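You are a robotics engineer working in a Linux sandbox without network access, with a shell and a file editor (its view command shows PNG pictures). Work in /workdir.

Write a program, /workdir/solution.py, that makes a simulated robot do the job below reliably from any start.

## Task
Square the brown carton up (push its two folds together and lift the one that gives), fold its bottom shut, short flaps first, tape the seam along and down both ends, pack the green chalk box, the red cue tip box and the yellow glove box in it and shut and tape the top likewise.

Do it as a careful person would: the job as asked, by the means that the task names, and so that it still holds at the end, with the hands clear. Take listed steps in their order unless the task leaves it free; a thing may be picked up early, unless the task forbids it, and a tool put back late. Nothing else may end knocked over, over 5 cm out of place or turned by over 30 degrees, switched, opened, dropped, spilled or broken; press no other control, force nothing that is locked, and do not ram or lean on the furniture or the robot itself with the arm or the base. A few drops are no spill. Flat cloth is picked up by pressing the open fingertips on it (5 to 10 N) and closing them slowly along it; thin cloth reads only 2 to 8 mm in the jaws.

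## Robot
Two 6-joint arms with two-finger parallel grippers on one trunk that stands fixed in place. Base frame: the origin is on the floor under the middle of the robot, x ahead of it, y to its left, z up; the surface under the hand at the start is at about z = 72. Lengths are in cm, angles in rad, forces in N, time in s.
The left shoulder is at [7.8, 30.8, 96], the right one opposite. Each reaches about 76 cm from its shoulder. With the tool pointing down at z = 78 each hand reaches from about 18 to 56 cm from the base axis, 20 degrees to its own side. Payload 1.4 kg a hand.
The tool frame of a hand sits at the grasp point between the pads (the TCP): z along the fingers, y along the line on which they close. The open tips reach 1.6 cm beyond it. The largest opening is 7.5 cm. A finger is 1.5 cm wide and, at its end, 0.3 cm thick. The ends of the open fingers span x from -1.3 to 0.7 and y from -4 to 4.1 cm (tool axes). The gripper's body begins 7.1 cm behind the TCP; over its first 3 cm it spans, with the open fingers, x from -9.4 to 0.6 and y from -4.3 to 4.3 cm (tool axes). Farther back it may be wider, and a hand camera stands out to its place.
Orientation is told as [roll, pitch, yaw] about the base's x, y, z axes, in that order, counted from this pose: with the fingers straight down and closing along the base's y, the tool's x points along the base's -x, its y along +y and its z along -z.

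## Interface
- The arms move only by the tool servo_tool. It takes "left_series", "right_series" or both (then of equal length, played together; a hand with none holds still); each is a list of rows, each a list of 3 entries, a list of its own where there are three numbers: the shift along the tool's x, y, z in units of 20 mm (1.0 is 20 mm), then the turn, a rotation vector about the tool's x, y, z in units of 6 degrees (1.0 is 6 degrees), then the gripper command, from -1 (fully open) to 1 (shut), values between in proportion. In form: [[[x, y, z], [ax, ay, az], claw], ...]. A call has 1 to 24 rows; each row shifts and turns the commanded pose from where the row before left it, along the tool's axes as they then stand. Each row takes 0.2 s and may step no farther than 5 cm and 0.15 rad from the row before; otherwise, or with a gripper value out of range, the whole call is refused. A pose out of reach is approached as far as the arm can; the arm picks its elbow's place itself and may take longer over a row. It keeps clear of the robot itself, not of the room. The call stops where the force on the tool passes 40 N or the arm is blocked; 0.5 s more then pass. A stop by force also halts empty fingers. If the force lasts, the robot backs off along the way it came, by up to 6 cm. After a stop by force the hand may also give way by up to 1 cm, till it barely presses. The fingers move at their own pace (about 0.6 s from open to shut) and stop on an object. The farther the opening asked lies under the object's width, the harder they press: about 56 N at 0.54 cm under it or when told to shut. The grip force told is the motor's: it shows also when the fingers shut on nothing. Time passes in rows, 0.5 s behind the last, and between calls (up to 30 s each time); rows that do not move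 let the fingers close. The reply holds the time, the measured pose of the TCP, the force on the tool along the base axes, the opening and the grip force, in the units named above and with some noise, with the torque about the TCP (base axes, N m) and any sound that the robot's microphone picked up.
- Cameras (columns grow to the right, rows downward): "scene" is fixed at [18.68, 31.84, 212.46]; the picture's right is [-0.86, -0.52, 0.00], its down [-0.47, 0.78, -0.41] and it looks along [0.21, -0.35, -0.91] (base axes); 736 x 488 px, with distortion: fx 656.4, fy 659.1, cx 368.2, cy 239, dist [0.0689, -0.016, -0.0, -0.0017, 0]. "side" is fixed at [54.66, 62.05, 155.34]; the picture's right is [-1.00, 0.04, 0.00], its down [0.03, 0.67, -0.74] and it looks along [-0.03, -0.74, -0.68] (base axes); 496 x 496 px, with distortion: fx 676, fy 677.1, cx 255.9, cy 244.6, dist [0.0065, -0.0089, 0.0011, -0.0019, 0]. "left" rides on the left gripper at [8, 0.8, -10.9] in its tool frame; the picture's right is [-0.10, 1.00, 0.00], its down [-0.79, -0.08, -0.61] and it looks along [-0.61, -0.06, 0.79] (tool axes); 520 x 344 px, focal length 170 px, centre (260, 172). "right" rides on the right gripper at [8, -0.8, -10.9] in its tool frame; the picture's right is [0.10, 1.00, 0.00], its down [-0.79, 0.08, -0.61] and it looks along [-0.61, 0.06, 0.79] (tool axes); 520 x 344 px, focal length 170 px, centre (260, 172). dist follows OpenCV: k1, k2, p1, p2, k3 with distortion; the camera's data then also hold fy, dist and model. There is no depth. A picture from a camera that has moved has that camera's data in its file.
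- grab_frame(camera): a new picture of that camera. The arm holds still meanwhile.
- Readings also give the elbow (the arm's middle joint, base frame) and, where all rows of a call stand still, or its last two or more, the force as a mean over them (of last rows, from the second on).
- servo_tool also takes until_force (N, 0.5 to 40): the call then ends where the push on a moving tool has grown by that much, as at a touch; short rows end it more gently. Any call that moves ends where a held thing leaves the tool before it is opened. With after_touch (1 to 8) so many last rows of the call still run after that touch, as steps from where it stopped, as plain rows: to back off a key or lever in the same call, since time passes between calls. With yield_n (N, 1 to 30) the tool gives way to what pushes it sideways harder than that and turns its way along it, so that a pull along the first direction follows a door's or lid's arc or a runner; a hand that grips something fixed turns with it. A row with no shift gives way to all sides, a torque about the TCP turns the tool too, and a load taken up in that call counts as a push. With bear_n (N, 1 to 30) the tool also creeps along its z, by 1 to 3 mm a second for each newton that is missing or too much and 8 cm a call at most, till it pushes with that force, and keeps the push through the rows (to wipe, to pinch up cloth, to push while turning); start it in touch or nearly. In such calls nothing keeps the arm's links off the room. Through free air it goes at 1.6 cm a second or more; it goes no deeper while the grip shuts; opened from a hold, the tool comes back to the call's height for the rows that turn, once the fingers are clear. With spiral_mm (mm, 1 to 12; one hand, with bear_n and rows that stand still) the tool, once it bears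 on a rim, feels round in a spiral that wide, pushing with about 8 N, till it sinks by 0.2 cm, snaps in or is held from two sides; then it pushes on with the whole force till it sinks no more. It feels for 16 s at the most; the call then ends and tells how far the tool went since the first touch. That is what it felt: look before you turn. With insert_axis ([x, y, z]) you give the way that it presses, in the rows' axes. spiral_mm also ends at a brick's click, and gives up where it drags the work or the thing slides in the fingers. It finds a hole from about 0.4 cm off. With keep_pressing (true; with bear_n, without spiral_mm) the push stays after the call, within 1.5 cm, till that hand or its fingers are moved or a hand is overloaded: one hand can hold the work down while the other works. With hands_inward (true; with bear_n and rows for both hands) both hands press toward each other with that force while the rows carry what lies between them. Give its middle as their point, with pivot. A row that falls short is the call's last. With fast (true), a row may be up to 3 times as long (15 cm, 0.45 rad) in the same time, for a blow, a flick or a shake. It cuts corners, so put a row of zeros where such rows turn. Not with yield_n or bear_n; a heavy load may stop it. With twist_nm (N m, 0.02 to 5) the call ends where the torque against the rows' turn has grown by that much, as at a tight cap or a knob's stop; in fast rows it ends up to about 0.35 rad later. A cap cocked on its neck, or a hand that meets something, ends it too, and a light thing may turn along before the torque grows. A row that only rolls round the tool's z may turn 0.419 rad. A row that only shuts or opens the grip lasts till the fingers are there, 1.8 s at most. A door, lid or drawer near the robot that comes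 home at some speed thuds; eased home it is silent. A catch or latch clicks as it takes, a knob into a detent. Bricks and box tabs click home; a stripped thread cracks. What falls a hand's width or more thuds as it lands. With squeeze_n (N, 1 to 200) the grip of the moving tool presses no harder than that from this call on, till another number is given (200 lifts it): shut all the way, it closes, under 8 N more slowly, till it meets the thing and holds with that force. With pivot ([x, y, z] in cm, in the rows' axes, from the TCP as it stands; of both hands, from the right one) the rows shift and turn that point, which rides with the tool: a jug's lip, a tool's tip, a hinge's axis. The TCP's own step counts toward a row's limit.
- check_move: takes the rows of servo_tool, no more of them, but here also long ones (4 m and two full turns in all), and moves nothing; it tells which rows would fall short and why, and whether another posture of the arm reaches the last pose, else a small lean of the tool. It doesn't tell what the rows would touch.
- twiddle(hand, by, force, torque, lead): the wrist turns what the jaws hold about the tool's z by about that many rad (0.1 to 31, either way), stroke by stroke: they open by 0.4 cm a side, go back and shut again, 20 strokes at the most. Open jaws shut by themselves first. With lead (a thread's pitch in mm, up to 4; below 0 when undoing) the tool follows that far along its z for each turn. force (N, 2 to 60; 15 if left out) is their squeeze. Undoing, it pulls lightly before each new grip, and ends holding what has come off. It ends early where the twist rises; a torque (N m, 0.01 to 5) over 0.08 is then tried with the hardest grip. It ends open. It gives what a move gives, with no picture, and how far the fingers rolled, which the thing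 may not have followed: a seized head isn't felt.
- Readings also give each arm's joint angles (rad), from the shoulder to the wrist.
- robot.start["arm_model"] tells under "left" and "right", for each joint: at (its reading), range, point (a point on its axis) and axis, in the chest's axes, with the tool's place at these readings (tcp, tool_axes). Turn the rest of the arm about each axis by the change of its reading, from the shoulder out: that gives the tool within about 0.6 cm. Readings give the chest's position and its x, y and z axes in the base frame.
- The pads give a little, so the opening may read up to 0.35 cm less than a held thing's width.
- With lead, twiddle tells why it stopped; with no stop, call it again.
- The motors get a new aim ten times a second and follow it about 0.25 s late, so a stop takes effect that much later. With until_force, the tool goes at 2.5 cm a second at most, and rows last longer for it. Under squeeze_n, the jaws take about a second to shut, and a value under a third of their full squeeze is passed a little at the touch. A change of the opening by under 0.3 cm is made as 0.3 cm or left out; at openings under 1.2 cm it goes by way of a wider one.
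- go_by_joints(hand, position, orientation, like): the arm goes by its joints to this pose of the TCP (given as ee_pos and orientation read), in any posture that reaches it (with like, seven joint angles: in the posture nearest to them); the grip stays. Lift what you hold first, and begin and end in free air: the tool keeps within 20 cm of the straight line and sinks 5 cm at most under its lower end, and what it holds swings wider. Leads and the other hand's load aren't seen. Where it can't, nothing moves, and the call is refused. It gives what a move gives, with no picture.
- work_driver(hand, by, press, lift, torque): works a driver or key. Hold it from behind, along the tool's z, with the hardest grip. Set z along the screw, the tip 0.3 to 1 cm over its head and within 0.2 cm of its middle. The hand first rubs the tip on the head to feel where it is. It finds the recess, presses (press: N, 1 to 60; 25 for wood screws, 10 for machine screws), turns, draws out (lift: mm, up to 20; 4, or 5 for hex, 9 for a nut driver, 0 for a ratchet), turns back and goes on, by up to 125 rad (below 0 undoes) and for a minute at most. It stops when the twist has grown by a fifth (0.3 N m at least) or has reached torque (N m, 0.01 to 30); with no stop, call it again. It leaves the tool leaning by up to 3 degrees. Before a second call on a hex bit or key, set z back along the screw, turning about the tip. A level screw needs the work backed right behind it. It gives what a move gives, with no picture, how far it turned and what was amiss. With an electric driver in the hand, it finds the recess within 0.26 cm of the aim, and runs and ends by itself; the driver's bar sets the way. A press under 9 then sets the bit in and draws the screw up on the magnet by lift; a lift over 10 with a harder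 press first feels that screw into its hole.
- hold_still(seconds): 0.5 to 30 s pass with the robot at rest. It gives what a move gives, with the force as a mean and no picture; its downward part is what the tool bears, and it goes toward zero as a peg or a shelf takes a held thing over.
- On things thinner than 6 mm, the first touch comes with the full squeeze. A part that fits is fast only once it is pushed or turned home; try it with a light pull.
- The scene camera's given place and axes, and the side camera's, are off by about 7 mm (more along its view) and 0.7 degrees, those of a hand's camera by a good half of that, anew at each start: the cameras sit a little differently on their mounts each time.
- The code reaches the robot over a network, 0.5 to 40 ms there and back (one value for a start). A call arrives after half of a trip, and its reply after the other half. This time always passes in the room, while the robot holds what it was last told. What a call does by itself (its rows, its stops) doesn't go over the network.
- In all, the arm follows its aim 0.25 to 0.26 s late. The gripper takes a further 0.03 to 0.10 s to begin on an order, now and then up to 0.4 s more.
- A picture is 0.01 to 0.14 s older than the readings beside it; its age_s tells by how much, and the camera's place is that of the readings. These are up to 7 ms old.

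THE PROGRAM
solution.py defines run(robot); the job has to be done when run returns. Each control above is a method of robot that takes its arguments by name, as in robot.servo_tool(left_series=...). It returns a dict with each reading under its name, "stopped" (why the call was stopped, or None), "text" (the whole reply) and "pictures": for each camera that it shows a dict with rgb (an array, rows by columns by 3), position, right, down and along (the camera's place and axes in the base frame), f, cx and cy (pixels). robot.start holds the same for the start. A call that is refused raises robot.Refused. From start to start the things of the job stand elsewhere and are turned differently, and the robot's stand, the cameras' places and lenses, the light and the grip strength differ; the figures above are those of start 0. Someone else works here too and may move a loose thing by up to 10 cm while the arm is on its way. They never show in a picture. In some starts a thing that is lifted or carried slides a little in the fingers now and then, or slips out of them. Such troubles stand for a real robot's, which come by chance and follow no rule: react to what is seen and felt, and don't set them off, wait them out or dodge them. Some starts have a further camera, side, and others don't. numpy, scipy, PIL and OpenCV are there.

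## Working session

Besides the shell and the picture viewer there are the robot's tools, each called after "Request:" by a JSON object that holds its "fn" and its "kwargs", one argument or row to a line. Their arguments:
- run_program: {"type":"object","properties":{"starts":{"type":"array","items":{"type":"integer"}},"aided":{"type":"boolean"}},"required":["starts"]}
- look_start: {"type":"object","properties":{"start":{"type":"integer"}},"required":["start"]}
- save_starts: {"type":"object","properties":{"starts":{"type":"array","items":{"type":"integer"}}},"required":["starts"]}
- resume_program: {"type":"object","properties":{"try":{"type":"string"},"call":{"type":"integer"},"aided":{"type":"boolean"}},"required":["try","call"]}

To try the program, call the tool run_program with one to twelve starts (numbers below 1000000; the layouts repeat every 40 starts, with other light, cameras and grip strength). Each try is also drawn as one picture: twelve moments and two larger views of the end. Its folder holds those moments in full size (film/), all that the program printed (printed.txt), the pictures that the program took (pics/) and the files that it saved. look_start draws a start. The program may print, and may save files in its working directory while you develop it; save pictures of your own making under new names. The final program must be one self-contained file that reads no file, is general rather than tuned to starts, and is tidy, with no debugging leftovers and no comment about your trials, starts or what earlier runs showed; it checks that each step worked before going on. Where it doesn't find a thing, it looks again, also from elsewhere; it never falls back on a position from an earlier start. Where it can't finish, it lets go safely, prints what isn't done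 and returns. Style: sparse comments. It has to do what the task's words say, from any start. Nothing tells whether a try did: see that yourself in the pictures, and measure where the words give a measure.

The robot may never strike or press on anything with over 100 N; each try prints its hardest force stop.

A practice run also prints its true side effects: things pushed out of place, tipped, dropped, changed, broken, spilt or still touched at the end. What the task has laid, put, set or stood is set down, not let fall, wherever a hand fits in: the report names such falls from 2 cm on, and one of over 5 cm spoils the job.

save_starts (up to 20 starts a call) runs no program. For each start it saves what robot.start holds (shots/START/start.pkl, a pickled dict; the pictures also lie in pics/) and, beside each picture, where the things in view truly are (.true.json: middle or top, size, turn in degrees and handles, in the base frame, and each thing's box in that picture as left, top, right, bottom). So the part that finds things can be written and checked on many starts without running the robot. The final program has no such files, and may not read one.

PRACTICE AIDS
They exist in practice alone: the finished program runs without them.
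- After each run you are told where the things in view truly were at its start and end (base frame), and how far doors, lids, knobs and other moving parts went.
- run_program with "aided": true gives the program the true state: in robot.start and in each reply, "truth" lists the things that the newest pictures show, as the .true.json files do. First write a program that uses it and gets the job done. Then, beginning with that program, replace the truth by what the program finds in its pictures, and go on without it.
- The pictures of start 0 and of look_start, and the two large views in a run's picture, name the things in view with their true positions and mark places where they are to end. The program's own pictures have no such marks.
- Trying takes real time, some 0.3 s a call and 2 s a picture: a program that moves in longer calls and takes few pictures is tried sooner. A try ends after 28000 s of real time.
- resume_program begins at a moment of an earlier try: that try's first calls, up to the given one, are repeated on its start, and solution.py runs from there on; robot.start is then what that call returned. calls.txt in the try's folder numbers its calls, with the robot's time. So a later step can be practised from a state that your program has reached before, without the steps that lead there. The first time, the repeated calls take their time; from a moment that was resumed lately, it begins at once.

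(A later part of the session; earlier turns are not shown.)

```bash
cd /workdir; cat dev/plan.py dev/steps.py dev/fake.py
```

```text
from arm import *
def iks(h,P,R):
    """vectorised: joints, margin (rad), elbow, wrist, W"""
    g=SG[h]; base=A([6,-30*g,96.]); W=P-R@[4.4,0,16.63]-base
    a=np.arctan2(W[...,1],W[...,0]); c,s=np.cos(a),np.sin(a); N=R@AHEAD.T
    n0=c[...,None]*N[...,0,:]+s[...,None]*N[...,1,:]; n1=c[...,None]*N[...,1,:]-s[...,None]*N[...,0,:]
    yaw=np.arcsin(np.clip(n1[...,0],-1,1)); phi=np.arctan2(-N[...,2,0],n0[...,0]); roll=np.arctan2(-n1[...,2],n1[...,1])
    phi=np.where(phi<-2,phi+2*np.pi,phi)
    r=np.hypot(W[...,0],W[...,1])-2-7.4*np.cos(phi); z=W[...,2]+7.4*np.sin(phi); d=np.hypot(r,z)
    e=np.arccos(np.clip((d*d-26.4**2-FORE**2)/(2*26.4*FORE),-1,1))
    q2=np.arctan2(r,z)-np.arctan2(FORE*np.sin(e),26.4+FORE*np.cos(e))
    Q=np.stack([g*a,q2,e+BEND,phi-q2-e-BEND+np.pi/2,np.pi/2-g*yaw,g*roll],-1)
    m=np.minimum(np.minimum(Q-LO,HI-Q).min(-1),(26.4+FORE-d)/8)
    at=lambda r,z: base+np.stack([c*(r+2),s*(r+2),z],-1)
    return Q,m,at(26.4*np.sin(q2),26.4*np.cos(q2)),at(r,z),W+base
TP=A([[0,0,0,1.2],[-1.5,0,-3.5,2.5],[-2,2,-8,2.6],[-2,-2,-8,2.6],[-7,2,-8,2.6],[-7,-2,-8,2.6],[-4.4,0,-12.5,3.2],[8,0,-10.9,2.6],[4,0,-10,2.6]])
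FOREARM=A([[0,0,0,5.5],[3.5,0,3.5,4.6],[10,0,5.5,4.6],[15,0,6.5,4],[19.5,0,7,4],[24.5,0,6,5.5]]); WRIST=A([[3.7,0,4.4,3.9],[7.7,0,6.8,3.7],[7,0,-.3,3.4]])
RAD=np.r_[TP[:,3],FOREARM[:,3],WRIST[:,3],4,4]
def place(P,R,pts): return P[...,None,:]+np.swapaxes(R@A(pts,float).T,-1,-2)
def spin(k,a):
    c,s=np.cos(a),np.sin(a); M=np.zeros(np.shape(a)+(3,3)); i,j=(k+1)%3,(k+2)%3
    M[...,k,k]=1; M[...,i,i]=M[...,j,j]=c; M[...,j,i]=s; M[...,i,j]=-s; return M
def balls(h,Q,extra=np.zeros((0,4))):
    g=SG[h]; q=np.moveaxis(Q,-1,0); B=spin(2,g*q[0]); f=q[1]+q[2]-np.pi/2; U=B@spin(1,q[1]); F=B@spin(1,f); M=B@spin(1,f+q[3])
    el=A([6,-30*g,96.])+B@[2,0,0]+U@[0,0,26.4]; wr=el+F@[24.5,0,6]; W=wr+M@[7.4,0,0]
    R=M@spin(2,-g*(q[4]-np.pi/2))@spin(0,g*q[5])@AHEAD; P=W+R@[4.4,0,16.63]
    X=place(P,R,extra[:,:3]); S=np.concatenate([place(P,R,[[-3.9,0,-5.8],[8.6,0,-13.8]]),np.stack([W,wr],-2),X],-2)
    d=np.stack([S[...,0]-12.7,abs(S[...,1])-39.7,abs(S[...,2]-83.65)-1.65],-1)
    pl=(np.linalg.norm(np.maximum(d,0),axis=-1)+np.minimum(d.max(-1),0)-np.r_[10.3,4.9,6.5,5,extra[:,3]]).min(-1)
    return pl,np.concatenate([place(P,R,TP[:,:3]),place(el,F,FOREARM[:,:3]),place(wr,M,WRIST[:,:3]),place(el,U,[[0,0,-8],[0,0,-15]]),X],-2)
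def body(h,P,R):
    Q,m=iks(h,P,R)[:2]; return (m,*balls(h,Q))
def apart(a,b): return (np.linalg.norm(a[...,:,None,:]-b[...,None,:,:],axis=-1)-RAD[:,None]-RAD).min((-1,-2))
def gap(P,R,cloud,w=0,skip=0.):
    """distance from the hand to the nearest point; the last `skip` cm of the fingers don't count"""
    L=((cloud-P[...,None,:])@R).astype(np.float32); x,y,z=L[...,0],abs(L[...,1]),L[...,2]; mx=np.maximum
    side=mx(x-.6,mx(np.minimum((z-x-2.5)*.707,(z-.408*x+.164)*.926),-9.4-x))
    fing=mx(mx(side,mx(z-1.6+skip,-7.1-z)),mx(w/2-y if w>1 else -9,y-w/2-.3-(1.6-z)*.125))
    box=mx(mx(abs(x+4.4)-5,y-4.3),abs(z+8.6)-1.5)
    mot=mx(np.hypot(x+4.4,y)-3.3,abs(z+15)-5)
    cam=mx(mx(abs(x-8)-1.6,y-2.2),abs(z+11.2)-1.6); stalk=mx(mx(abs(x-4)-4,y-1.2),abs(z+11.2)-.7)
    return np.minimum(np.minimum(np.minimum(fing,box),np.minimum(mot,cam)),stalk).min(-1)
def sheet(c,a,b,s=1.3):
    """points on the rectangle c +-a +-b"""
    i,j=[np.linspace(-1,1,int(2*np.linalg.norm(k)/s)+2) for k in (a,b)]
    return (c+i[:,None,None]*a+j[None,:,None]*b).reshape(-1,3)
def cone(axis=-Z,leans=(0,15,30,45,60),rolls=12):
    F=frame(axis,x=[1,.01,.02]); out=[]
    for l in leans:
        n=max(1,int(round(24*np.sin(l*D))))
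        for k in range(n):
            T=F@rz(k/n*2*np.pi)@ry(l*D)@rz(-k/n*2*np.pi); out+=[T@rz(j/rolls*2*np.pi) for j in range(rolls)]
    return A(out)
def soft(x,cap): return np.minimum(x,cap)+.02*x
def rate(h,tips,C,clouds,w=0,skip=0,keep=80,back=0):
    tips=A(tips); R=np.repeat(C[:,None],len(tips),1); P=tips-R@[-.1,0,1.6]-R[...,2]*(back*np.ones(len(tips)))[:,None]
    m,pl,B=body(h,P,R); s=np.minimum(m*10,pl).min(1); i=np.argsort(-s)[:400]; i=i[s[i]>min(0,s.max()-1)]
    g=np.min([gap(P[i,k],R[i,k],c,w,skip) for k,c in enumerate(clouds)],0)
    t=np.minimum(s[i],3*g); j=np.argsort(-t)[:keep]
    return C[i[j]],t[j],B[i[j]],np.c_[m.min(1)[i],pl.min(1)[i],g][j]
def pair(L,Rr):
    d=apart(L[2][:,None],Rr[2][None]).min(-1); s=np.minimum(d,np.minimum(L[1][:,None],Rr[1][None]))+.05*(L[1][:,None]+Rr[1][None])
    i,j=np.unravel_index(s.argmax(),s.shape)
    return L[0][i],Rr[0][j],s[i,j],(L[3][i],Rr[3][j],d[i,j])
def flap(m,d,a,half,out,z,ang):
    """points of a flap whose hinge lies `out` along d"""
    k=Z*np.cos(ang*D)-d*np.sin(ang*D); return sheet(m+out*d+z*Z+3.75*k,half*a,3.75*k)
def carton(m,u,v,top,sh=(0,0),lg=(0,0)):
    P=[flap(m,g*u,v,7,10.9,top-.4,a) for g,a in zip((1,-1),sh)]+[flap(m,g*v,u,10.7,7.4,top,a) for g,a in zip((1,-1),lg)]
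    P+=[sheet(m+g*11*u+(top-2.5)*Z,7.5*v,2.5*Z,2) for g in(1,-1)]+[sheet(m+g*7.5*v+(top-2.5)*Z,11*u,2.5*Z,2) for g in(1,-1)]
    return np.vstack(P)
def flaptip(m,d,out,z,a,r,gap=.5):
    return m+out*d+z*Z+r*(Z*np.cos(a*D)-d*np.sin(a*D))+gap*(d*np.cos(a*D)+Z*np.sin(a*D))
from scipy.spatial import cKDTree
def fks(h,Q):
    g=SG[h]; q=np.moveaxis(Q,-1,0); B=spin(2,g*q[0]); f=q[1]+q[2]-np.pi/2
    el=A([6,-30*g,96.])+B@[2,0,0]+B@spin(1,q[1])@[0,0,26.4]; wr=el+B@spin(1,f)@[24.5,0,6]
    M=B@spin(1,f+q[3]); W=wr+M@[7.4,0,0]; R=M@spin(2,-g*(q[4]-np.pi/2))@spin(0,g*q[5])@AHEAD
    return W+R@[4.4,0,16.63],R,el,wr,W
def room(h,Q,tree,other,extra=np.zeros((0,4))):
    pl,E=balls(h,Q,extra); r=np.r_[RAD,extra[:,3]]
    ob=(np.minimum(tree.query(E,distance_upper_bound=12)[0],E[...,2]-72)-r).min(-1)
    oa=(np.linalg.norm(E[...,:,None,:]-other,axis=-1)-r[:,None]-RAD).min((-1,-2))
    return np.minimum(np.minimum(pl,oa),ob)
def travel(b,h,p,R,cloud,opening=None,extra=np.zeros((0,4)),want=3.):
    o='left' if h=='right' else 'right'; other=body(o,*b.goal(o))[2]; tree=cKDTree(cloud); rng=np.random.default_rng(0)
    q0=b.qd[h]; q1,mg=b.ik(h,p,R)
    if mg<0: raise ValueError((h,p,q1))
    u=np.linspace(0,1,10)[:,None]; W=A([1.5,1.5,1.2,.8,.8,.4])
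    def edge(a,c):
        Q=a[...,None,:]*(1-u)+c[...,None,:]*u
        cap=np.minimum(want,np.minimum(c0+4*np.linalg.norm((Q-q0)*W,axis=-1),c1+4*np.linalg.norm((Q-q1)*W,axis=-1)))
        return np.linalg.norm((a-c)*W,axis=-1)+3*np.maximum(cap-room(h,Q,tree,other,extra),0).max(-1)
    c0,c1=[room(h,q,tree,other,extra)-.3 for q in (q0,q1)]; n=120
    def near(q):
        P,Rq=fk(h,q); d=rng.normal(size=(n,3))*5+[0,0,4]-Rq[:,2]*rng.uniform(0,8,(n,1))
        V=iks(h,P+d,np.repeat(Rq[None],n,0))[0]; V+=(q1+q0-2*q)*rng.uniform(0,.5,(n,1))*(rng.random((n,1))<.4); V[0]=q
        return np.clip(V,LO+.05,HI-.05)
    Va,Vb=near(q0),near(q1); ea,eb=edge(q0,Va),edge(Vb,q1)
    i=np.r_[0,np.argsort(ea+.7*np.linalg.norm((Va-q1)*W,axis=-1)-.35*np.minimum(room(h,Va,tree,other,extra),7))[:15]]
    j=np.r_[0,np.argsort(eb+.7*np.linalg.norm((Vb-q0)*W,axis=-1)-.35*np.minimum(room(h,Vb,tree,other,extra),7))[:15]]
    u=np.linspace(0,1,24)[:,None]; T=ea[i][:,None]+eb[j]+edge(Va[i][:,None],Vb[j][None]); k,l=np.unravel_index(T.argmin(),T.shape)
    way=[q0,Va[i[k]],Vb[j[l]],q1]; Q=np.vstack([a*(1-u)+c*u for a,c in zip(way,way[1:])])
    print('travel',h,'room %.1f (ends %.1f %.1f)'%(room(h,Q,tree,other,extra).min(),c0,c1))
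    return b.path(**{h:[[fk(h,q)[0]+b.bias[h],fk(h,q)[1],opening,0*Z] for q in way[1:]]},joint=True,step=3.2)
from plan import *
S={'left':1,'right':-1}
def rect(b):
    m,u,v=standing(b); u=u*np.sign(u[1]+.3*-u[0]); return m,u,np.cross(u,Z)
def shorts(b,m,u,v,top,hold=10):
    C=cone(leans=(15,25,35,45),rolls=16); rad=lambda a:np.interp(a,[0,90,140],[6.3,5.3,6])
    An=(0,45,90,135); cl=[carton(m,u,v,top,(a,a)) for a in An]
    best=pair(*[rate(h,[flaptip(m,g*u,10.9,top-.4,a,rad(a),1.2) for a in An],C,cl,skip=0) for h,g in S.items()]); print('shorts',best[2:])
    RR=dict(left=best[0],right=best[1])
    def arc(h,a,F=0,gap=.2):
        g=S[h]; R=RR[h]; nn=g*u*np.cos(a*D)+Z*np.sin(a*D)
        return [tip(flaptip(m,g*u,10.9,top-.4,a,rad(a),gap),R,-nn),R,0,-F*nn]
    for h in ('right','left'): p=arc(h,0,gap=4); travel(b,h,p[0],p[1],carton(m,u,v,top),0)
    b.go(**{h:arc(h,0,gap=1) for h in S})
    for A_ in ((0,10,20,30),(45,60,75,90),(105,120,135)):
        b.path(**{h:[arc(h,a,F=min(a/10,3.5)) for a in A_] for h in S},step=.6); b.snap(f'at{A_[-1]}')
        if abs(b.truth['brown carton back wall']['now']-90)>22: return False
    b.show(); b.last.update(b.r.hold_still(seconds=hold))
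    b.path(**{h:[arc(h,a) for a in range(120,59,-15)]+[arc(h,60,gap=4)] for h in S},step=1); b.snap('rest'); return True
def longs(b,m,u,v,top,hold=10):
    C=cone(leans=(15,25,35,45,55),rolls=16); rad=lambda a:np.interp(a,[0,90],[6.3,5])
    An=(0,45,90); cl=[carton(m,u,v,top,(85,85),(a,a)) for a in An]
    best=max((pair(*[rate(h,[flaptip(m,k*g*v,7.4,top,a,rad(a),1.2) for a in An],C,cl,skip=0) for h,g in S.items()])+(k,) for k in (1,-1)),key=lambda x:x[2]); print('longs',best[2:])
    RR=dict(left=best[0],right=best[1]); k=best[4]
    def arc(h,a,F=0,gap=.2):
        d=k*S[h]*v; R=RR[h]; nn=d*np.cos(a*D)+Z*np.sin(a*D)
        return [tip(flaptip(m,d,7.4,top,a,rad(a),gap),R,-nn),R,0,-F*nn]
    cloud=carton(m,u,v,top,(80,80))
    for h in S: p,R=b.goal(h); b.go(**{h:[p-4*R[:,2]+3*Z]})
    for h in ('right','left'): p=arc(h,0,gap=4); travel(b,h,p[0],p[1],cloud,0)
    b.go(**{h:arc(h,0,gap=1) for h in S})
    for A_ in ((0,10,20,30),(45,60),(75,90)):
        b.path(**{h:[arc(h,a,F=min(a/7,7)) for a in A_] for h in S},step=.6); b.snap(f'at{A_[-1]}')
    b.show(); b.last.update(b.r.hold_still(seconds=hold)); b.snap('held')
    b.path(**{h:[arc(h,a) for a in range(80,19,-15)]+[arc(h,20,gap=3)] for h in S},step=1); b.snap('rest'); return True
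def tube(M,e,t,n):
    """open carton: long axis e, tube axis t"""
    return np.vstack([sheet(M+g*11*e,12.55*t,7.5*n,1.5) for g in(1,-1)]+[sheet(M+g*7.5*n,12.55*t,11*e,1.5) for g in(1,-1)])
def still(b,c,tol=1):
    d=np.linalg.norm((A(b.truth['brown carton']['centre'])-c)[:2]); assert d<tol,d
OTHER={'left':'right','right':'left'}
def pinches(d): return A([frame(-Z*np.cos(l*D)+np.cross(d,Z)*np.sin(l*D),y=g*d) for l in range(-60,61,10) for g in (1,-1)])
def fold(b,h,m,d,out,z,amax,cloud,pinch,peak,hold=6,stay=False):
    """cloud(a): the carton with this flap at angle a"""
    o=OTHER[h]; C=cone(leans=(0,10,20,30,40,50),rolls=16); rad=lambda a:np.interp(a,[0,90,140],[6,5,5.5])
    An=(0,0,45,90,amax); cl=[cloud(a) for a in An]
    me=rate(h,[flaptip(m,d,out,z,a,rad(a),g) for a,g in zip(An,(3.5,1.2,1.2,1.2,1.2))],C,cl)
    at=m-d*(out if pinch else out+.3)+Z*(z+3.7 if pinch else z-1.5)
    you=rate(o,[at]*5,pinches(d),cl,w=4,back=A([8,0,0,0,0])) if pinch else rate(o,[at-4*d]+[at-d]*4,cone(leans=(15,30,45,60,75)),cl)
    R,Ro,sc,info=pair(me,you); print('fold',h,'%.1f'%sc,*info,R[:,2],Ro[:,2])
    def arc(a,F=0,gap=.2):
        nn=d*np.cos(a*D)+Z*np.sin(a*D); return [tip(flaptip(m,d,out,z,a,rad(a),gap),R,-nn),R,0,-F*nn]
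    p=tip(at,Ro,None if pinch else d); pre=p-8*Ro[:,2] if pinch else p-4*d
    for k,w,op in [(o,[pre,Ro],4 if pinch else 0),(h,arc(0,gap=3.5)[:2],0)][::1 if apart(body(o,pre,Ro)[2],body(h,*b.goal(h))[2])>3 else -1]:
        travel(b,k,*w,cloud(0),op)
    b.go(**{o:[p,Ro],h:arc(0,gap=1.5)},step=1.2)
    if pinch: b.go(**{o:[None,None,0]},n=6,squeeze_n=30)
    b.snap('set'); p0=b.pose(o)[0]; m0=m
    for a in (0,10,20,30,45,60,75,90,105,120,135):
        if a>amax: break
        F=peak*np.interp(a,[0,15,60,90],[0,1,.8,.7])
        b.go(**{h:arc(a,F),o:[None,None,None,d*F*max(np.cos(a*D),0)*(a<50)]},step=.6)
        s=(b.pose(o)[0]-p0)@d; m=m0+d*min(s,0 if not pinch else 9)
        if a in (10,20,30,60,90,135): b.snap(f'{a} s={s:.1f} e={np.round(b.pose(h)[0]-b.goal(h)[0],1)} F={b.last[h+"_force"]}')
    b.last.update(b.r.hold_still(seconds=hold))
    if stay: b.go(**{o:[pre,None,None,0*Z]}); return
    back=max(amax-70,15); b.path(**{h:[arc(a) for a in range(amax-15,back-1,-15)]+[arc(back,gap=3)]},step=1)
    if pinch: b.go(**{o:[None,None,4]},n=4,squeeze_n=200)
    b.go(**{o:[pre]}); b.snap('rest')

def straddles(v):
    out=[]
    for psi in range(-40,41,10):
        y=rz(psi*D)@v
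        out+=[frame(-Z*np.cos(l*D)+np.cross(y,Z)*np.sin(l*D),y=g*y) for l in range(-50,51,10) for g in (1,-1)]
    return A(out)
def holdshut(b,m,u,v,top,at,F=14):
    """left hand takes the +v flap down and lands its other finger on the -v flap"""
    An=(25,45,90); C=straddles(v); pt=lambda a,g: flaptip(m+at*u,v,7.4,top,a,5.4,g)-2*v
    Cs,sc,B,info=rate('left',[pt(a,g) for a,g in zip(An,(4,1.2,1.2))],C,[carton(m,u,v,top,(90,90),(a,90)) for a in An],w=4.5,keep=200)
    d=apart(B,body('right',*b.goal('right'))[2]).min(1); i=np.argmax(np.minimum(sc,d)+.1*info[:,0]+Cs[:,2,2]*-.3); R=Cs[i]; print('hold',sc[i],d[i],info[i],R[:,2],R[:,1])
    w=3.6/abs(R[:,1]@v)
    def arc(a,F=0,g=.2): nn=v*np.cos(a*D)+Z*np.sin(a*D); return [tip(pt(a,g),R,-Z),R,w,-F*nn]
    travel(b,'left',*arc(25,g=4)[:2],carton(m,u,v,top,(80,80),(35,90)),w)
    b.path(left=[arc(a,F=np.interp(a,[35,90],[0,6])) for a in (25,40,55,70,80,90)],step=.7); b.snap('down')
    b.go(left=arc(90,F)); p,Rr=b.goal('right'); b.go(right=[p+Z,None,None,0*Z]); b.go(right=[p+3*Z-4*Rr[:,2]]); b.snap('held'); b.show()

def score(h,P,R,clouds,ws,keep=60):
    """P: candidates x stages x 3"""
    R=np.broadcast_to(R if R.ndim==4 else R[:,None],P.shape+(3,))
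    m,pl,B=body(h,P,R); s=np.minimum(m*10,pl).min(1); i=np.argsort(-s)[:600]; i=i[s[i]>min(0,s.max()-1)]
    g=np.min([gap(P[i,k],R[i,k],c,w) for k,(c,w) in enumerate(zip(clouds,ws))],0)
    t=np.minimum(np.minimum(s[i],3*g),3); j=np.argsort(-t)[:keep]
    return i[j],t[j],B[i[j]],np.c_[m.min(1)[i],pl.min(1)[i],g][j]
def endpose(m,d,z,R,off,a=None,w=6.,gap=.2,out=11.1):
    """inner finger pushes the flap at angle a; a=None: pinch"""
    y=R[...,1]*np.sign(R[...,1]@d)[...,None]; side=np.cross(d,Z)*A(off)[...,None]; T=R@[-.1,0,1.6]
    if a is None: return m+d*(out+.2)+Z*(z+4.5)+side-T
    if a<=90: return flaptip(m,d,out,z,a,np.interp(a,[0,90],[6,4.6]),gap+.4)+side+y*(w/2+.3*np.cos(a*D))-T
    return m+d*(out+.4+gap)+Z*(z-3.5)+side-y*w/2+Z*y[...,2:]*w-T
def shortflaps(b,m,u,top,first='left',hold=6):
    z=top-.4; v=np.cross(u,Z); best={}; C={}
    for h,g in S.items():
        d=g*u; s=np.cross(d,Z)
        K=[(rm(-s*l*D)@rm(d*t*D)@frame(-Z,y=k*d),o,l+12*abs(o),rm(d*t*D)@frame(-Z,y=k*d)) for t in range(-40,41,5) for l in (0,8,16) for k in (1,-1) for o in (-3,-2,-1,0,1,2,3)]
        R,off,cost,Rp=C[h]=[A(x) for x in zip(*K)]
        P=np.stack([endpose(m,d,z,Rp,0*off)-5*Rp[:,:,2],endpose(m,d,z,R,off,0,gap=2),endpose(m,d,z,R,off,45,gap=1),endpose(m,d,z,R,off,90,gap=.5),endpose(m,d,z,R,off,150,2.6)],1)
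        longs=np.vstack([flap(m,k*v,u,11,7.4,top,0) for k in (1,-1)])
        i,t,B,info=score(h,P,np.stack([Rp if h!=first else R]+[R]*4,1),[longs]*5,[4,6,6,6,6],keep=400); t=t-.02*cost[i]; j=np.argsort(-t)[:60]; best[h]=(i[j],t[j],B[j],info[j])
    L,Rr=best['left'],best['right']
    dd=np.min([apart(L[2][:,None,i],Rr[2][None,:,j]) for i,j in ((3,0),(4,0),(4,3),(4,4),(0,3),(0,4),(3,4))],0)
    s=np.minimum(dd,3)+L[1][:,None]+Rr[1][None]; i,j=np.unravel_index(s.argmax(),s.shape)
    pick={'left':L[0][i],'right':Rr[0][j]}; RR={h:C[h][0][pick[h]] for h in S}; off={h:C[h][1][pick[h]] for h in S}
    print('shorts',L[3][i],Rr[3][j],'apart %.1f'%dd[i,j],off,*[RR[h][:,2] for h in S])
    def at(h,a=None,w=6.,gap=.2,F=0,up=0):
        d=S[h]*u; nn=0*Z if a is None else d*np.cos(a*D)+Z*np.sin(a*D)
        R=C[h][3][pick[h]] if a is None else RR[h]
        return [endpose(m,d,z,R,0 if a is None else off[h],a,w,gap)+up*Z,R,w,-F*nn]
    def push(h):
        o=OTHER[h]; b.go(**{h:at(h,0,gap=1)},step=1.2)
        for As in ((0,10,20,30),(45,60,75,90)):
            F=lambda a:5*np.interp(a,[0,15,60,90],[0,1,.8,.7])
            b.path(**{h:[at(h,a,F=F(a)) for a in As],o:[[None,None,None,S[h]*u*F(a)*np.cos(a*D)] for a in As]},step=.6); b.snap(f'{As[-1]}')
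            assert abs(b.truth['brown carton back wall']['now']-90)<12
        b.go(**{h:at(h,125,5.6,gap=.7,F=2)},step=.6); b.go(**{h:at(h,150,2.6,gap=0)},n=6); b.snap('clamp'); b.show(hands=[h])
    h,o=first,OTHER[first]; cloud=carton(m,u,v,top); p=at(o,w=4)
    travel(b,o,p[0]-5*p[1][:,2],p[1],cloud,4); travel(b,h,*at(h,0,gap=3)[:2],cloud,6)
    b.go(**{o:p},step=1.2); b.go(**{o:[None,None,0]},n=6,squeeze_n=30); b.snap('set')
    push(h)
    b.go(**{o:[None,None,4]},n=4,squeeze_n=200); b.go(**{o:[p[0]-5*p[1][:,2]]}); q=at(o,0,gap=3); b.go(**{o:[q[0]-3*q[1][:,2],q[1],6]}); b.go(**{o:q})
    push(o); b.last.update(b.r.hold_still(seconds=hold))
    b.go(**{k:at(k,125,5.6,gap=.7) for k in S},n=4); b.path(**{k:[at(k,90),at(k,90,up=4)] for k in S},step=1); b.snap('rest')

HOLD=(A([-5.3,-1.7,-0.9]),np.diag([1.,-1,-1]))
GUN=A([[14.15,-5.05,0,3.5],[3,.9,0,6.3],[9,-2,0,4],[-14,-1.7,0,2.5],[-9,-1.7,0,2.5]]); GUNT=np.c_[(GUN[:,:3]-HOLD[0])@HOLD[1],GUN[:,3]]
def guncloud(at,u,al):
    G=gunframe(u,al); a=np.linspace(0,2*np.pi,24)[:,None]
    P=np.vstack([c+r*(np.cos(a)*[1,0,0]+np.sin(a)*[0,1,0])+[0,0,z] for c,r in ((A([3,.9,0]),5.4),(A([14.15,-4.2,0]),2.2),(A([10,-3,0]),3)) for z in (-3,0,3)]+[sheet(A([-9,-1.7,0]),A([6.5,0,0]),A([0,1.,0]))])
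    return at+(P-ROLLER)@G.T
def closed(m,u,v,top,a=90): return carton(m,u,v,top,(90,90),(a,a))
def fetch(b,cloud):
    g,G=gunpose(b); roll=g+G@[3,.9,0]; roll[2]=77.4
    def at(p,yaw): R=rz(yaw*D)@DOWN; return [tip(A(p,float),R),R]
    travel(b,'right',*at(roll+4*Z,75),cloud,6.)
    b.go(right=at(roll+.3*Z,75),step=.6); b.go(right=at(roll,75)+[None,-8*Z],step=.5)
    b.go(right=at(roll+A([5,-18,0]),30),step=1)
    b.go(right=[b.pose('right')[0]+4*Z,b.pose('right')[1],None,0*Z]); b.snap(cams=('scene','right')); gunsay(b)
    g,G=gunpose(b); b.hold=HOLD; p=g+G@HOLD[0]; R=G@HOLD[1]
    b.goq(right=[p+9*Z,R,4.5]); b.go(right=[p+1.0*Z],step=1.5); b.go(right=[p],step=.5)
    b.go(right=[None,None,0],n=6); b.load['right']=(4.6,A([6.5,-1.4,0]))
    b.go(right=[p+6*Z],step=1); b.go(right=[p+[6,0,22]]); b.snap(cams=('scene',)); guninhand(b)
def leftspot(b,at,C,cloud,guns,u,w):
    cl=np.vstack([cloud]+[guncloud(p,u,al) for p,al in guns]); RB=A([body('right',*gunhand(HOLD,p,u,al))[2] for p,al in guns])
    Cs,sc,B,info=rate('left',[at+1.2*Z,at+5*Z],C,[cl,cl],w=w,keep=400)
    d=apart(B[:,:,None],RB).min((1,2)); GS=np.vstack([place(*gunhand(HOLD,p,u,al),GUNT[:,:3]) for p,al in guns]); e=(np.linalg.norm(B[:,:,9:,None]-GS,axis=-1)-RAD[9:,None]-np.tile(GUN[:,3],len(guns))).min((1,2,3)); d=np.minimum(d,e+2); i=np.argmax(np.minimum(sc,d-3)+.05*d+.1*info[:,0]-.3*Cs[:,2,2]); print('spot %.1f apart %.1f'%(sc[i],d[i]),info[i],Cs[i][:,2],Cs[i][:,1]); return Cs[i]
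def look(b,h,at,along,cloud,dist=20,name='look'):
    C=cone(unit(along),leans=(0,10,20,30),rolls=16); P=at-C@(A([8,0,-10.9])+dist*A([-.15,0,.99]))
    m,pl,B=body(h,P,C); o=OTHER[h]; s=np.minimum(np.minimum(m*10,pl),np.minimum(apart(B,body(o,*b.goal(o))[2])-2,gap(P,C,cloud)-1))
    i=np.argmax(np.minimum(s,2)+5*C[:,:,2]@unit(along)); print('look %.1f'%s[i],C[i][:,2]); travel(b,h,P[i],C[i],cloud); b.snap(name,(h,))
"""python3 -O dev/fake.py T : dry-run solution.py from the saved state at robot time T"""
import sys,glob,pickle,os,runpy
sys.path.insert(0,'/workdir/dev')
import arm
from plan import *
T=float(sys.argv[1]); f=max((f for f in glob.glob('/workdir/state/*.pkl') if abs(float(f.split('/')[-1].split('_')[0])-T)<.06),key=os.path.getmtime); S=pickle.load(open(f,'rb'))
class Fake:
    def __init__(s):
        s.t=T; s.c={h:fk(h,S['qc'][h]) for h in HANDS}; s.o=dict(S['claw']); s.start=s.read()
    def read(s):
        r=dict(t=round(s.t,1),stopped=None,text='')
        for h in HANDS:
            p,R=s.c[h]; r.update({h+'_ee_pos':list(p),h+'_orientation':list(rpy(R)),h+'_force':[0,0,0],h+'_moment':[0,0,0],h+'_opening':s.o[h],h+'_grip_force':0})
        return r
    def servo_tool(s,left_series=None,right_series=None,**k):
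        G={h:v for h,v in (('left',left_series),('right',right_series)) if v}; worst={}
        for i in range(len(next(iter(G.values())))):
            for h,v in G.items():
                d,a,c=v[i]; p,R=s.c[h]
                if np.linalg.norm(d)*2>5 or np.linalg.norm(a)*6*D>.15: raise ValueError(('row too long',h,i,d,a))
                s.c[h]=(p+R@d*2,R@rm(A(a)*6*D)); s.o[h]=(1-c)*3.75
            B={h:body(h,*s.c[h]) for h in HANDS}; s.t+=.2
            for n,x in [('arm-arm',apart(B['left'][2],B['right'][2]))]+[(h+' plate',B[h][1]) for h in G]:
                if x<.5: worst[n]=round(min(worst.get(n,9),float(x)),1)
        if worst: print('   !!',round(s.t,1),worst)
        s.t+=.5; return s.read()
    def hold_still(s,seconds): s.t+=seconds; return s.read()
    def grab_frame(s,camera): return {'pictures':{camera:{}}}
def init(s,robot,off=OFF2): s.r=robot; s.last=dict(robot.start); s.__dict__.update(S)
arm.Bot.__init__=init; arm.Bot.save=lambda s:None; arm.Bot.snap=lambda s,*a,**k:None; arm.Bot.show=lambda s,*a,**k:None
os.chdir('/tmp'); runpy.run_path('/workdir/solution.py')['run'](Fake()); print('dry run ok')
```

```bash
cd /workdir; cat runs/058_start2/solution.py; echo ------; cat runs/056_start2/solution.py; echo -----; cat runs/058_start2/printed.txt | tail -50
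```

```text
import sys,os,time
sys.path.insert(0,'/workdir/dev')
from steps import *
def run(robot):
    b=Bot(robot); b.snap()
    m,u,v=rect(b); top=18.1; T=m+top*Z; cl=closed(m,u,v,17.7)
    def gun(s,z,al,F=(0,0),**kw):
        at=T+s*u+z*Z; b.go(right=gunforce(gunhand(HOLD,at,u,al),at,F[0]*u+F[1]*Z),step=.6,**kw)
    def say(tag,cams=()):
        r,G=rollerat(b); print('   ',tag,np.round([(r-T)@k for k in (u,v,Z)],1),'pitch %.0f'%(np.arctan2(-G[2,0],G[2,1])/D),'F',np.round([A(b.last['right_force'])@k for k in (u,v,Z)]))
        if cams: b.snap(tag,cams)
    gun(-14,-5,84); gun(-12.6,-5,84); gun(-12.6,-5,84,(3,0)); say('3N'); gun(-12.6,-5,84,(6,0)); say('6N')
    gun(-12.6,-3,84,(6,0)); say('-3'); gun(-12.6,-1,84,(6,0)); say('-1',('side',))
    for z in (0,.6,1.2,1.8,2.4):
        gun(-12.6,z,84,(5,0)); say(z)
        if (rollerat(b)[0]-T)@u>-11.7: break
    gun(-11,1.2,82,(1,-4)); say('on'); gun(-11,1.2,82,(1,-7)); say('press',('side',))
    gun(-5,1.2,78,(1,-7)); say('-5',('side','scene'))
    at=T+2*u+5.5*v
    R=leftspot(b,at,cone(leans=(25,35,45,55)),cl,[(T+k*u+1.2*Z,a) for k,a in ((-4,78),(0,70),(4,65),(8,55),(12,45))]+[(T+12.6*u-7*Z,al) for al in (70,40)],u,0)
    p,R0=b.goal('left'); b.go(left=[p+3*Z+v,None,None,0*Z])
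    b.go(left=[tip(at+2.5*Z,R,-Z),R,0]); b.go(left=[tip(at,R,-Z),None,None,-3*Z],step=.6); b.go(left=[None,None,None,-14*Z])
    gun(9,1.2,48,(1,-6))
    gun(11.4,1.2,45,(1,-3)); gun(13,.8,45,(0,0)); gun(13,-1,45,(0,-1)); gun(12.6,-1,45,(-5,0)); say('round')
    gun(12.6,-4,45,(-5,-2)); say('down'); b.mark('down')
    for al in (55,65,75,85,95,105):
        f=max(1.2,2.5*np.cos((114-al)*D)); gun(11.4+f,-4,al,(-6,-1)); say(f'cut{al}',('side',) if al in (75,105) else ())
    b.mark()
------
import sys,os,time
sys.path.insert(0,'/workdir/dev')
from steps import *
def run(robot):
    b=Bot(robot); b.snap()
    m,u,v=rect(b); top=18.1; T=m+top*Z; cl=closed(m,u,v,17.7)
    def gun(s,z,al,F=(0,0),**kw):
        at=T+s*u+z*Z; b.go(right=gunforce(gunhand(HOLD,at,u,al),at,F[0]*u+F[1]*Z),step=.6,**kw)
    def say(tag,cams=('side',)):
        r,G=rollerat(b); b.snap(tag,cams); print('    roller',np.round([(r-T)@k for k in (u,v,Z)],1),'pitch %.0f'%(np.arctan2(-G[2,0],G[2,1])/D),'F',np.round([A(b.last['right_force'])@k for k in (u,v,Z)]))
    R=leftspot(b,T+7*u,straddles(v),cl,[(T-14*u-6*Z,82),(T-12.5*u+1.2*Z,82),(T-4*u+1.2*Z,78)],u,5)
    travel(b,'left',tip(T+7*u+6.5*Z,R,-Z),R,closed(m,u,v,17.7,52),5/abs(R[:,1]@v))
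    b.go(left=[tip(T+7*u,R,-Z),None,None,-4*Z],step=.6); b.go(left=[None,None,None,-14*Z])
    travel(b,'right',*gunhand(HOLD,T-16*u-3*Z,u,80),cl,extra=GUNT); b.mark('ready')
    gun(-14,-6,82); gun(-12.6,-6,82); gun(-12.6,-6,82,(4,0))
    gun(-12.6,-1,82,(3,2)); gun(-12.4,.6,82,(2,2)); gun(-11.6,1.6,82,(1,2)); say('corner'); gun(-10,1.6,82,(1,0)); say('over',('side','scene'))
    gun(-10,1.2,82,(0,-5)); gun(-11,1.2,82,(0,-5)); say('back',('side','scene'))
    gun(-5,1.2,78,(1,-7)); say('-5',('side','scene'))
    at=T+2*u+5.5*v
    R=leftspot(b,at,cone(leans=(25,35,45,55)),cl,[(T+k*u+1.2*Z,a) for k,a in ((-4,78),(0,70),(4,65),(8,55),(12,45))]+[(T+12.6*u-7*Z,al) for al in (70,40)],u,0)
    p,R0=b.goal('left'); b.go(left=[p+3*Z+v,None,None,0*Z])
    b.go(left=[tip(at+2.5*Z,R,-Z),R,0]); b.go(left=[tip(at,R,-Z),None,None,-3*Z],step=.6); b.go(left=[None,None,None,-12*Z]); say('side')
    b.mark('side')
    gun(9,1.2,48,(1,-5)); say('9',('side','scene'))
    gun(11.4,1.2,45,(1,-2)); gun(13,.8,45,(0,0)); gun(13,-1,45,(0,-1)); gun(12.6,-1,45,(-4,0)); say('round')
    gun(12.6,-6,45,(-4,-2)); say('down',('side','scene')); b.mark('down')
    for s,z,al in ((12.6,-6.5,55),(13.2,-7,68),(13.4,-8.5,68)): gun(s,z,al,(-4,-3)); say(f'cut{al}')
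    gun(17,-8,60); say('off',('side','scene','left'))
    b.mark()
-----
state /workdir/state/279.7_32.54_53.5_-13.68.pkl 0.020000000000003126
[52 ] t=279.7 [43.0, -0.8, 84.6] 151.0 90 bb=90 bt=1 bw=92 fb=90 ft=1 lb=90 lw=88 rb=94 rt=-0 rw=88
    3N [-12.7   0.1  -5. ] pitch 84 F [-10.   3.  -5.]
    6N [-12.4   0.   -5.1] pitch 85 F [-13.   4.  -6.]
SOUND rip
    -3 [-11.8  -0.2  -3.6] pitch 86 F [-7.  0. -9.]
SOUND rip
    -1 [-11.8  -0.2  -1.5] pitch 86 F [ -7.  -0. -10.]
[53 -1] t=286.8 [42.5, -0.4, 84.7] 152.0 90 bb=90 bt=1 bw=92 fb=90 ft=1 lb=90 lw=88 rb=94 rt=-0 rw=88
    0 [-11.9  -0.1  -0.7] pitch 86 F [ -5.  -1. -10.]
    0.6 [-11.9  -0.2  -0.1] pitch 86 F [-5. -1. -9.]
SOUND rip
    1.2 [-10.5   0.1   1.5] pitch 88 F [-3. -0. -6.]
    on [-9.  -0.   1.3] pitch 85 F [-5.  3.  3.]
SOUND rip
    press [-9.4 -0.   1.3] pitch 84 F [-4.  3.  6.]
[54 press] t=291.5 [42.6, -0.4, 84.6] 152.0 90 bb=90 bt=1 bw=92 fb=90 ft=1 lb=90 lw=88 rb=94 rt=-0 rw=88
SOUND rip, rip
    -5 [-5.  -0.1  1.2] pitch 78 F [-6.  3.  4.]
[55 -5] t=294.6 [42.6, -0.4, 84.6] 152.0 90 bb=90 bt=1 bw=92 fb=90 ft=1 lb=90 lw=88 rb=94 rt=-0 rw=88
spot 3.7 apart 8.2 [ 0.4  22.24  1.24] [-0.19 -0.68 -0.71] [ 0.42  0.6  -0.69]
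SOUND rip, rip, rip, rip
SOUND rip, rip
SOUND rip
SOUND rip
    round [12.5  0.2 -0.9] pitch 44 F [ 8.  5. -5.]
SOUND rip
    down [12.6 -0.1 -4.4] pitch 44 F [ 6. -1.  1.]
MARK down 320.9
SOUND snap, rip, snap
    cut55 [12.2 -0.5 -4.4] pitch 54 F [ 9. -1. -9.]
    cut65 [12.6 -0.2 -4.1] pitch 63 F [ 8. -2. -8.]
    cut75 [12.9  0.1 -3.8] pitch 73 F [ 7. -0. -6.]
[56 cut75] t=326.2 [42.8, -0.4, 84.6] 154.0 90 bb=90 bw=92 fb=90 ft=1 lb=90 lt=0 lw=88 rb=94 rt=-0 rw=88
    cut85 [13.1  0.9 -3.1] pitch 83 F [10. -6. -3.]
    cut95 [13.1  1.4 -2.4] pitch 92 F [10. -7. -2.]
    cut105 [13.2  1.7 -1.9] pitch 102 F [10. -5. -1.]
[57 cut105] t=331.6 [42.8, -0.4, 84.6] 154.0 90 bb=90 bw=92 fb=90 ft=1 lb=90 lt=0 lw=88 rb=94 rt=-0 rw=88
MARK  332.4
```

```bash
cd /workdir; ls runs/058_start2 runs/058_start2/film runs/058_start2/pics; tail -5 runs/058_start2/calls.txt; cat dev/util.py dev/mont.py dev/ba.py
```

```text
runs/058_start2:
52_side.pkl
53-1_side.pkl
54press_side.pkl
55-5_scene.pkl
55-5_side.pkl
56cut75_side.pkl
57cut105_side.pkl
calls.txt
film
film.png
pics
printed.txt
solution.py

runs/058_start2/film:
00_259s.png
01_278s.png
02_278s.png
03_295s.png
04_295s.png
05_295s.png
06_295s.png
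07_313s.png
08_313s.png
09_332s.png
10_332s.png
11_332s.png

runs/058_start2/pics:
219_side.json
219_side.png
226_side.json
226_side.png
232_side.json
232_side.png
235_side.json
235_side.png
236_scene.json
236_scene.png
253_side.json
253_side.png
258_side.json
258_side.png
207 327.9 s servo_tool
208 329.7 s servo_tool
209 331.6 s servo_tool
210 331.7 s grab_frame
211 332.4 s servo_tool
import json,pickle,glob,numpy as np,cv2
def load(s):
    st=pickle.load(open(f'/workdir/shots/{s}/start.pkl','rb'))
    T={}
    for f in glob.glob(f'/workdir/shots/{s}/pics/*.true.json'):
        for o in json.load(open(f))['things']: T[o['name']]=o
    return st,T
def project(c,P):
    P=np.asarray(P,float)-np.asarray(c['position'])
    x,y,z=P@np.asarray(c['right']),P@np.asarray(c['down']),P@np.asarray(c['along'])
    z=np.where(z>0.1,z,np.nan)
    x=x/z;y=y/z
    if 'dist' in c:
        k1,k2,p1,p2,k3=c['dist'];r=x*x+y*y
        x,y=x*k+2*p1*x*y+p2*(r+2*x*x),y*k+p1*(r+2*y*y)+2*p2*x*y
    return np.stack([c['f']*x+c['cx'],c.get('fy',c['f'])*y+c['cy']],-1)
def topdown(c,z=72,x0=-10,x1=90,y0=-70,y1=45,s=4):
    X,Y=np.meshgrid(np.arange(x1,x0,-1/s),np.arange(y1,y0,-1/s),indexing='ij')
    uv=np.nan_to_num(project(c,np.stack([X,Y,X*0+z],-1)),nan=-9).astype(np.float32)
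    return cv2.remap(c['rgb'],uv[...,0],uv[...,1],cv2.INTER_LINEAR)
def flat(T):
    """front-wall centre, e, t of the flat carton from truth"""
    Z=np.array([0,0,1.])
    if 'brown carton' in T:
        y=np.radians(T['brown carton']['yaw']); e=np.array([np.cos(y),np.sin(y),0]); c=np.array(T['brown carton']['centre'])
    else:
        w=T['brown carton back wall']; e=np.array(w['pivot'])-w['centre']; e[2]=0; e/=np.linalg.norm(e); c=np.array(w['centre'])-15*e
    c=c.astype(float); c[2]=72
    return c,e,np.cross(Z,e)
#!/usr/bin/env python3
"""mont.py cols scale file[:x0,y0,x1,y1] ... -> v/a.jpg"""
import sys,pickle,os,numpy as np,cv2
os.system("rm -f /workdir/v/a.jpg")
cols=int(sys.argv[1]); wid=int(sys.argv[2]); ims=[]
for a in sys.argv[3:]:
    f,*c=a.split(":"); import glob; f=f if os.path.exists(f) else sorted(glob.glob(f))[0]
    im=pickle.load(open(f,'rb'))['pic']['rgb'][...,::-1] if f.endswith('pkl') else cv2.imread(f)
    if c: x0,y0,x1,y1=map(int,c[0].split(',')); im=im[y0:y1,x0:x1]
    k=wid/im.shape[1]; im=cv2.resize(np.ascontiguousarray(im),None,fx=k,fy=k,interpolation=cv2.INTER_CUBIC if k>1 else cv2.INTER_AREA)
    g=float(os.environ.get('G',1)); im=(255*(im/255.)**g).astype(np.uint8)
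    cv2.putText(im,os.path.basename(f)[:-4],(3,14),0,0.5,(255,255,0),1); ims.append(im)
rows=[]
for i in range(0,len(ims),cols):
    r=ims[i:i+cols]; H=max(m.shape[0] for m in r); W=np.zeros((H,wid*cols,3),np.uint8)
    for j,m in enumerate(r): W[:m.shape[0],j*wid:j*wid+m.shape[1]]=m[:,:wid]
    rows.append(W)
cv2.imwrite('/workdir/v/a.jpg',np.vstack(rows),[1,90])
import sys; sys.path.insert(0,'/workdir/dev')
from util import *
from kin import *
from scipy.sparse import coo_matrix
from scipy.sparse.csgraph import connected_components
np.set_printoptions(precision=2,suppress=True,linewidth=190)
D=np.pi/180
def torques(h,q):
    def U(q):
        p,R,sh,el,wr,W=fk(h,q,True)
        return 9.81*(1.47*(sh[2]+el[2])/2+0.98*(el[2]+wr[2])/2+0.47*wr[2]+0.4*W[2]+0.75*(W+R@[0.8,0,6])[2])/100
    return A([(U(q+1e-4*e)-U(q))/1e-4 for e in np.eye(6)])
class Data:
    def __init__(s,run):
        s.F=F=sorted(glob.glob(run+'/c*_right.pkl'))+sorted(glob.glob(run+'/c*_left.pkl'))
        s.Ds=Ds=[pickle.load(open(f,'rb')) for f in F]; s.N=len(Ds); s.h=[f.split('_')[-1][:-4] for f in F]
        s.C0=A([d['pic']['position'] for d in Ds]); s.R0=A([rm(rv(np.column_stack([d['pic'][k] for k in('right','down','along')]))) for d in Ds])
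        s.f=A([d['pic']['f'] for d in Ds]); s.cc=A([259.5,171.5])
        s.mount={}
        for h in set(s.h):
            I=[i for i in range(s.N) if s.h[i]==h]; P=[(A(Ds[i]['read'][h+'_ee_pos']),ori(Ds[i]['read'][h+'_orientation'])) for i in I]
            s.mount[h]=(np.mean([R.T@(s.C0[i]-p) for i,(p,R) in zip(I,P)],0),Rot.from_matrix([R.T@s.R0[i] for i,(p,R) in zip(I,P)]).mean().as_matrix())
        s.q=[]
        for i,h in enumerate(s.h):
            cp,cR=s.mount[h]; R=s.R0[i]@cR.T; s.q.append(ik(h,s.C0[i]-R@cp,R)[0])
        s.q=A(s.q); s.tau=A([torques(h,q) for h,q in zip(s.h,s.q)])
        try: s.K=pickle.load(open(run+'/kp.pkl','rb'))
        except FileNotFoundError:
            sift=cv2.SIFT_create(4000,contrastThreshold=0.012); s.K=[]
            for d in Ds:
                g=cv2.resize(cv2.cvtColor(d['pic']['rgb'],7),None,fx=2,fy=2,interpolation=cv2.INTER_CUBIC); m=np.full(g.shape,255,np.uint8); m[280:,220:820]=0
                k,de=sift.detectAndCompute(g,m); s.K.append(((A([x.pt for x in k])+.25)/2-.5,np.sqrt(de/de.sum(1,keepdims=True)),A([x.size/2 for x in k])))
            pickle.dump(s.K,open(run+'/kp.pkl','wb'))
    def rays(s,i,R): v=np.c_[(s.K[i][0]-s.cc)/s.f[i],np.ones(len(s.K[i][0]))]@R[i].T; return v/np.linalg.norm(v,axis=1,keepdims=True)
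    def tracks(s,C,R,tol):
        base=np.cumsum([0]+[len(k[0]) for k in s.K]); V=[s.rays(i,R) for i in range(s.N)]; E=[]
        for i in range(s.N):
            for j in range(i):
                S=s.K[i][1]@s.K[j][1].T; a=S.argmax(1); t=np.partition(S,-2,1)
                ok=(S.argmax(0)[a]==np.arange(len(a)))&(2-2*t[:,-1]<0.64*(2-2*t[:,-2]))&(s.K[i][2]<8)
                m=np.nonzero(ok)[0]; n=a[m]; d=unit(C[i]-C[j]); na,nb=np.cross(d,V[i][m]),np.cross(d,V[j][n])
                r=(na*V[j][n]).sum(1)/np.sqrt((na**2).sum(1)+(nb**2).sum(1))*170; ok=abs(r)<tol
                if ok.sum()>=8: E+=list(zip(base[i]+m[ok],base[j]+n[ok]))
        E=A(E); n,lab=connected_components(coo_matrix((np.ones(len(E)),E.T),(base[-1],)*2),directed=False)
        cam=np.repeat(np.arange(s.N),np.diff(base)); cnt=np.bincount(lab); uv=np.vstack([k[0] for k in s.K]); V=np.vstack(V)
        keep=np.nonzero(cnt[lab]>=3)[0]; s.I,s.uv,V=cam[keep],uv[keep],V[keep]; s.T=np.unique(lab[keep],return_inverse=True)[1]
        M=np.eye(3)-V[:,:,None]*V[:,None]; H=np.zeros((s.T.max()+1,3,3)); g=np.zeros((len(H),3)); np.add.at(H,s.T,M); np.add.at(g,s.T,np.einsum('nij,nj->ni',M,C[s.I]))
        s.P=np.linalg.solve(H+1e-6*np.eye(3),g[...,None])[...,0]; r,z=s.res(C,R)[:2]
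        bad=np.zeros(len(H),bool); bad[s.T[(z<8)|(z>200)|(np.linalg.norm(r,axis=1)>4*tol)]]=1; ok=~bad[s.T]
        s.I,s.uv=s.I[ok],s.uv[ok]; s.P=s.P[~bad]; s.T=np.unique(s.T[ok],return_inverse=True)[1]
    def res(s,C,R):
        d=s.P[s.T]-C[s.I]; y=np.einsum('nji,nj->ni',R[s.I],d); z=y[:,2]; f=s.f[s.I]
        J=np.zeros((len(z),2,3)); J[:,0,0]=J[:,1,1]=f/z; J[:,:,2]=-y[:,:2]*(f/z/z)[:,None]; J=J@R[s.I].transpose(0,2,1)
        return y[:,:2]*(f/z)[:,None]+s.cc-s.uv,z,J,np.concatenate([-J,np.cross(d[:,None],J)*-1],2)
    def solve(s,cams,x,sig,its=8,sc=0.4):
        for it in range(its):
            C,R=cams(x); G=np.zeros((s.N*6,len(x)))
            for k in range(len(x)):
                y=x.copy(); y[k]+=1e-4; C1,R1=cams(y); G[:,k]=np.c_[C1-C,rv(R1@R.transpose(0,2,1))].ravel()/1e-4
            r,z,Jp,Jc=s.res(C,R); c=sc*max(1,8*0.5**it); w=np.sqrt(1/(1+(r**2).sum(1)/c**2))/0.3
            r,Jp,Jc=r*w[:,None],Jp*w[:,None,None],Jc*w[:,None,None]; n=len(s.P)
            Hp=np.zeros((n,3,3)); gp=np.zeros((n,3)); np.add.at(Hp,s.T,Jp.transpose(0,2,1)@Jp); np.add.at(gp,s.T,np.einsum('nij,ni->nj',Jp,r))
            Hc=np.zeros((s.N,6,6)); gc=np.zeros((s.N,6)); np.add.at(Hc,s.I,Jc.transpose(0,2,1)@Jc); np.add.at(gc,s.I,np.einsum('nij,ni->nj',Jc,r))
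            W=np.zeros((n,s.N,6,3)); np.add.at(W,(s.T,s.I),Jc.transpose(0,2,1)@Jp); W=W.reshape(n,-1,3); Hi=np.linalg.inv(Hp+1e-4*np.eye(3)); Y=W@Hi
            S=-Y.transpose(1,0,2).reshape(6*s.N,-1)@W.transpose(1,0,2).reshape(6*s.N,-1).T
            for i in range(s.N): S[6*i:6*i+6,6*i:6*i+6]+=Hc[i]
            g=gc.ravel()-np.einsum('nij,nj->i',Y,gp); H=G.T@S@G+np.diag(1/sig**2)
            dx=-np.linalg.solve(H,G.T@g+x/sig**2); x=x+dx; s.P=s.P-np.einsum('nij,nj->ni',Hi,gp+np.einsum('nij,i->nj',W,G@dx))
        s.err=np.linalg.norm(s.res(*cams(x))[0],axis=1); s.sd=np.sqrt(np.diag(np.linalg.inv(H))); return x
if __name__=='__main__':
    run=sys.argv[1]; d=Data(run); S=pickle.load(open(run+'/sfm.pkl','rb')); d.tracks(A([s['C'] for s in S]),A([s['R'] for s in S]),1.0); P0=d.P.copy()
    print(len(d.P),'tracks',np.bincount(d.I))
    def model(x):
        C=[];R=[]
        for i,h in enumerate(d.h):
            y=x[:24] if h=='right' else x[24:48]; dq=y[:6]+y[12:18]*d.tau[i]+y[18:24]*np.tanh(d.tau[i]/0.03)+(x[48+6*i:54+6*i] if len(x)>48 else 0)
            p,Rt=fk(h,d.q[i]+D*dq); C.append(p+Rt@(d.mount[h][0]+y[6:9])); R.append(Rt@rm(D*y[9:12])@d.mount[h][1])
        return A(C),A(R)
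    x=np.zeros(48)
    for k,pl in ((1e-4,1e-4),(1,1e-4),(1,1)):
        sig=np.tile(np.r_[[3]*6,[.3]*3,[.5]*3,[k]*6,[pl]*6],2); x=d.solve(model,x,sig,12 if k<1 else 6)
        if k<1: d.tracks(*model(x),1.5); x=d.solve(model,x,sig); print(len(d.P),'tracks',np.bincount(d.I))
        print('med',np.median(d.err),np.percentile(d.err,80))
        for y,e in ((x[:24],d.sd[:24]),(x[24:],d.sd[24:])): print('  ',y[:6],y[6:12],y[12:18],y[18:]); print('   sd',e[:6],e[6:12],e[12:18],e[18:])
    x=np.r_[x[:12],np.zeros(12),x[24:36],np.zeros(12),np.zeros(6*d.N)]; sig=np.r_[np.tile(np.r_[[3]*6,[.3]*3,[.5]*3,[1e-4]*12],2),[.4]*(6*d.N)]
    x=d.solve(model,x,sig,7); print('free',np.median(d.err),np.percentile(d.err,80),x[:12],x[24:36])
    for i in range(d.N):
        if (d.I==i).sum()>60: print(d.h[i][0],d.q[i],d.tau[i][1:],x[48+6*i:54+6*i],(d.I==i).sum())
```

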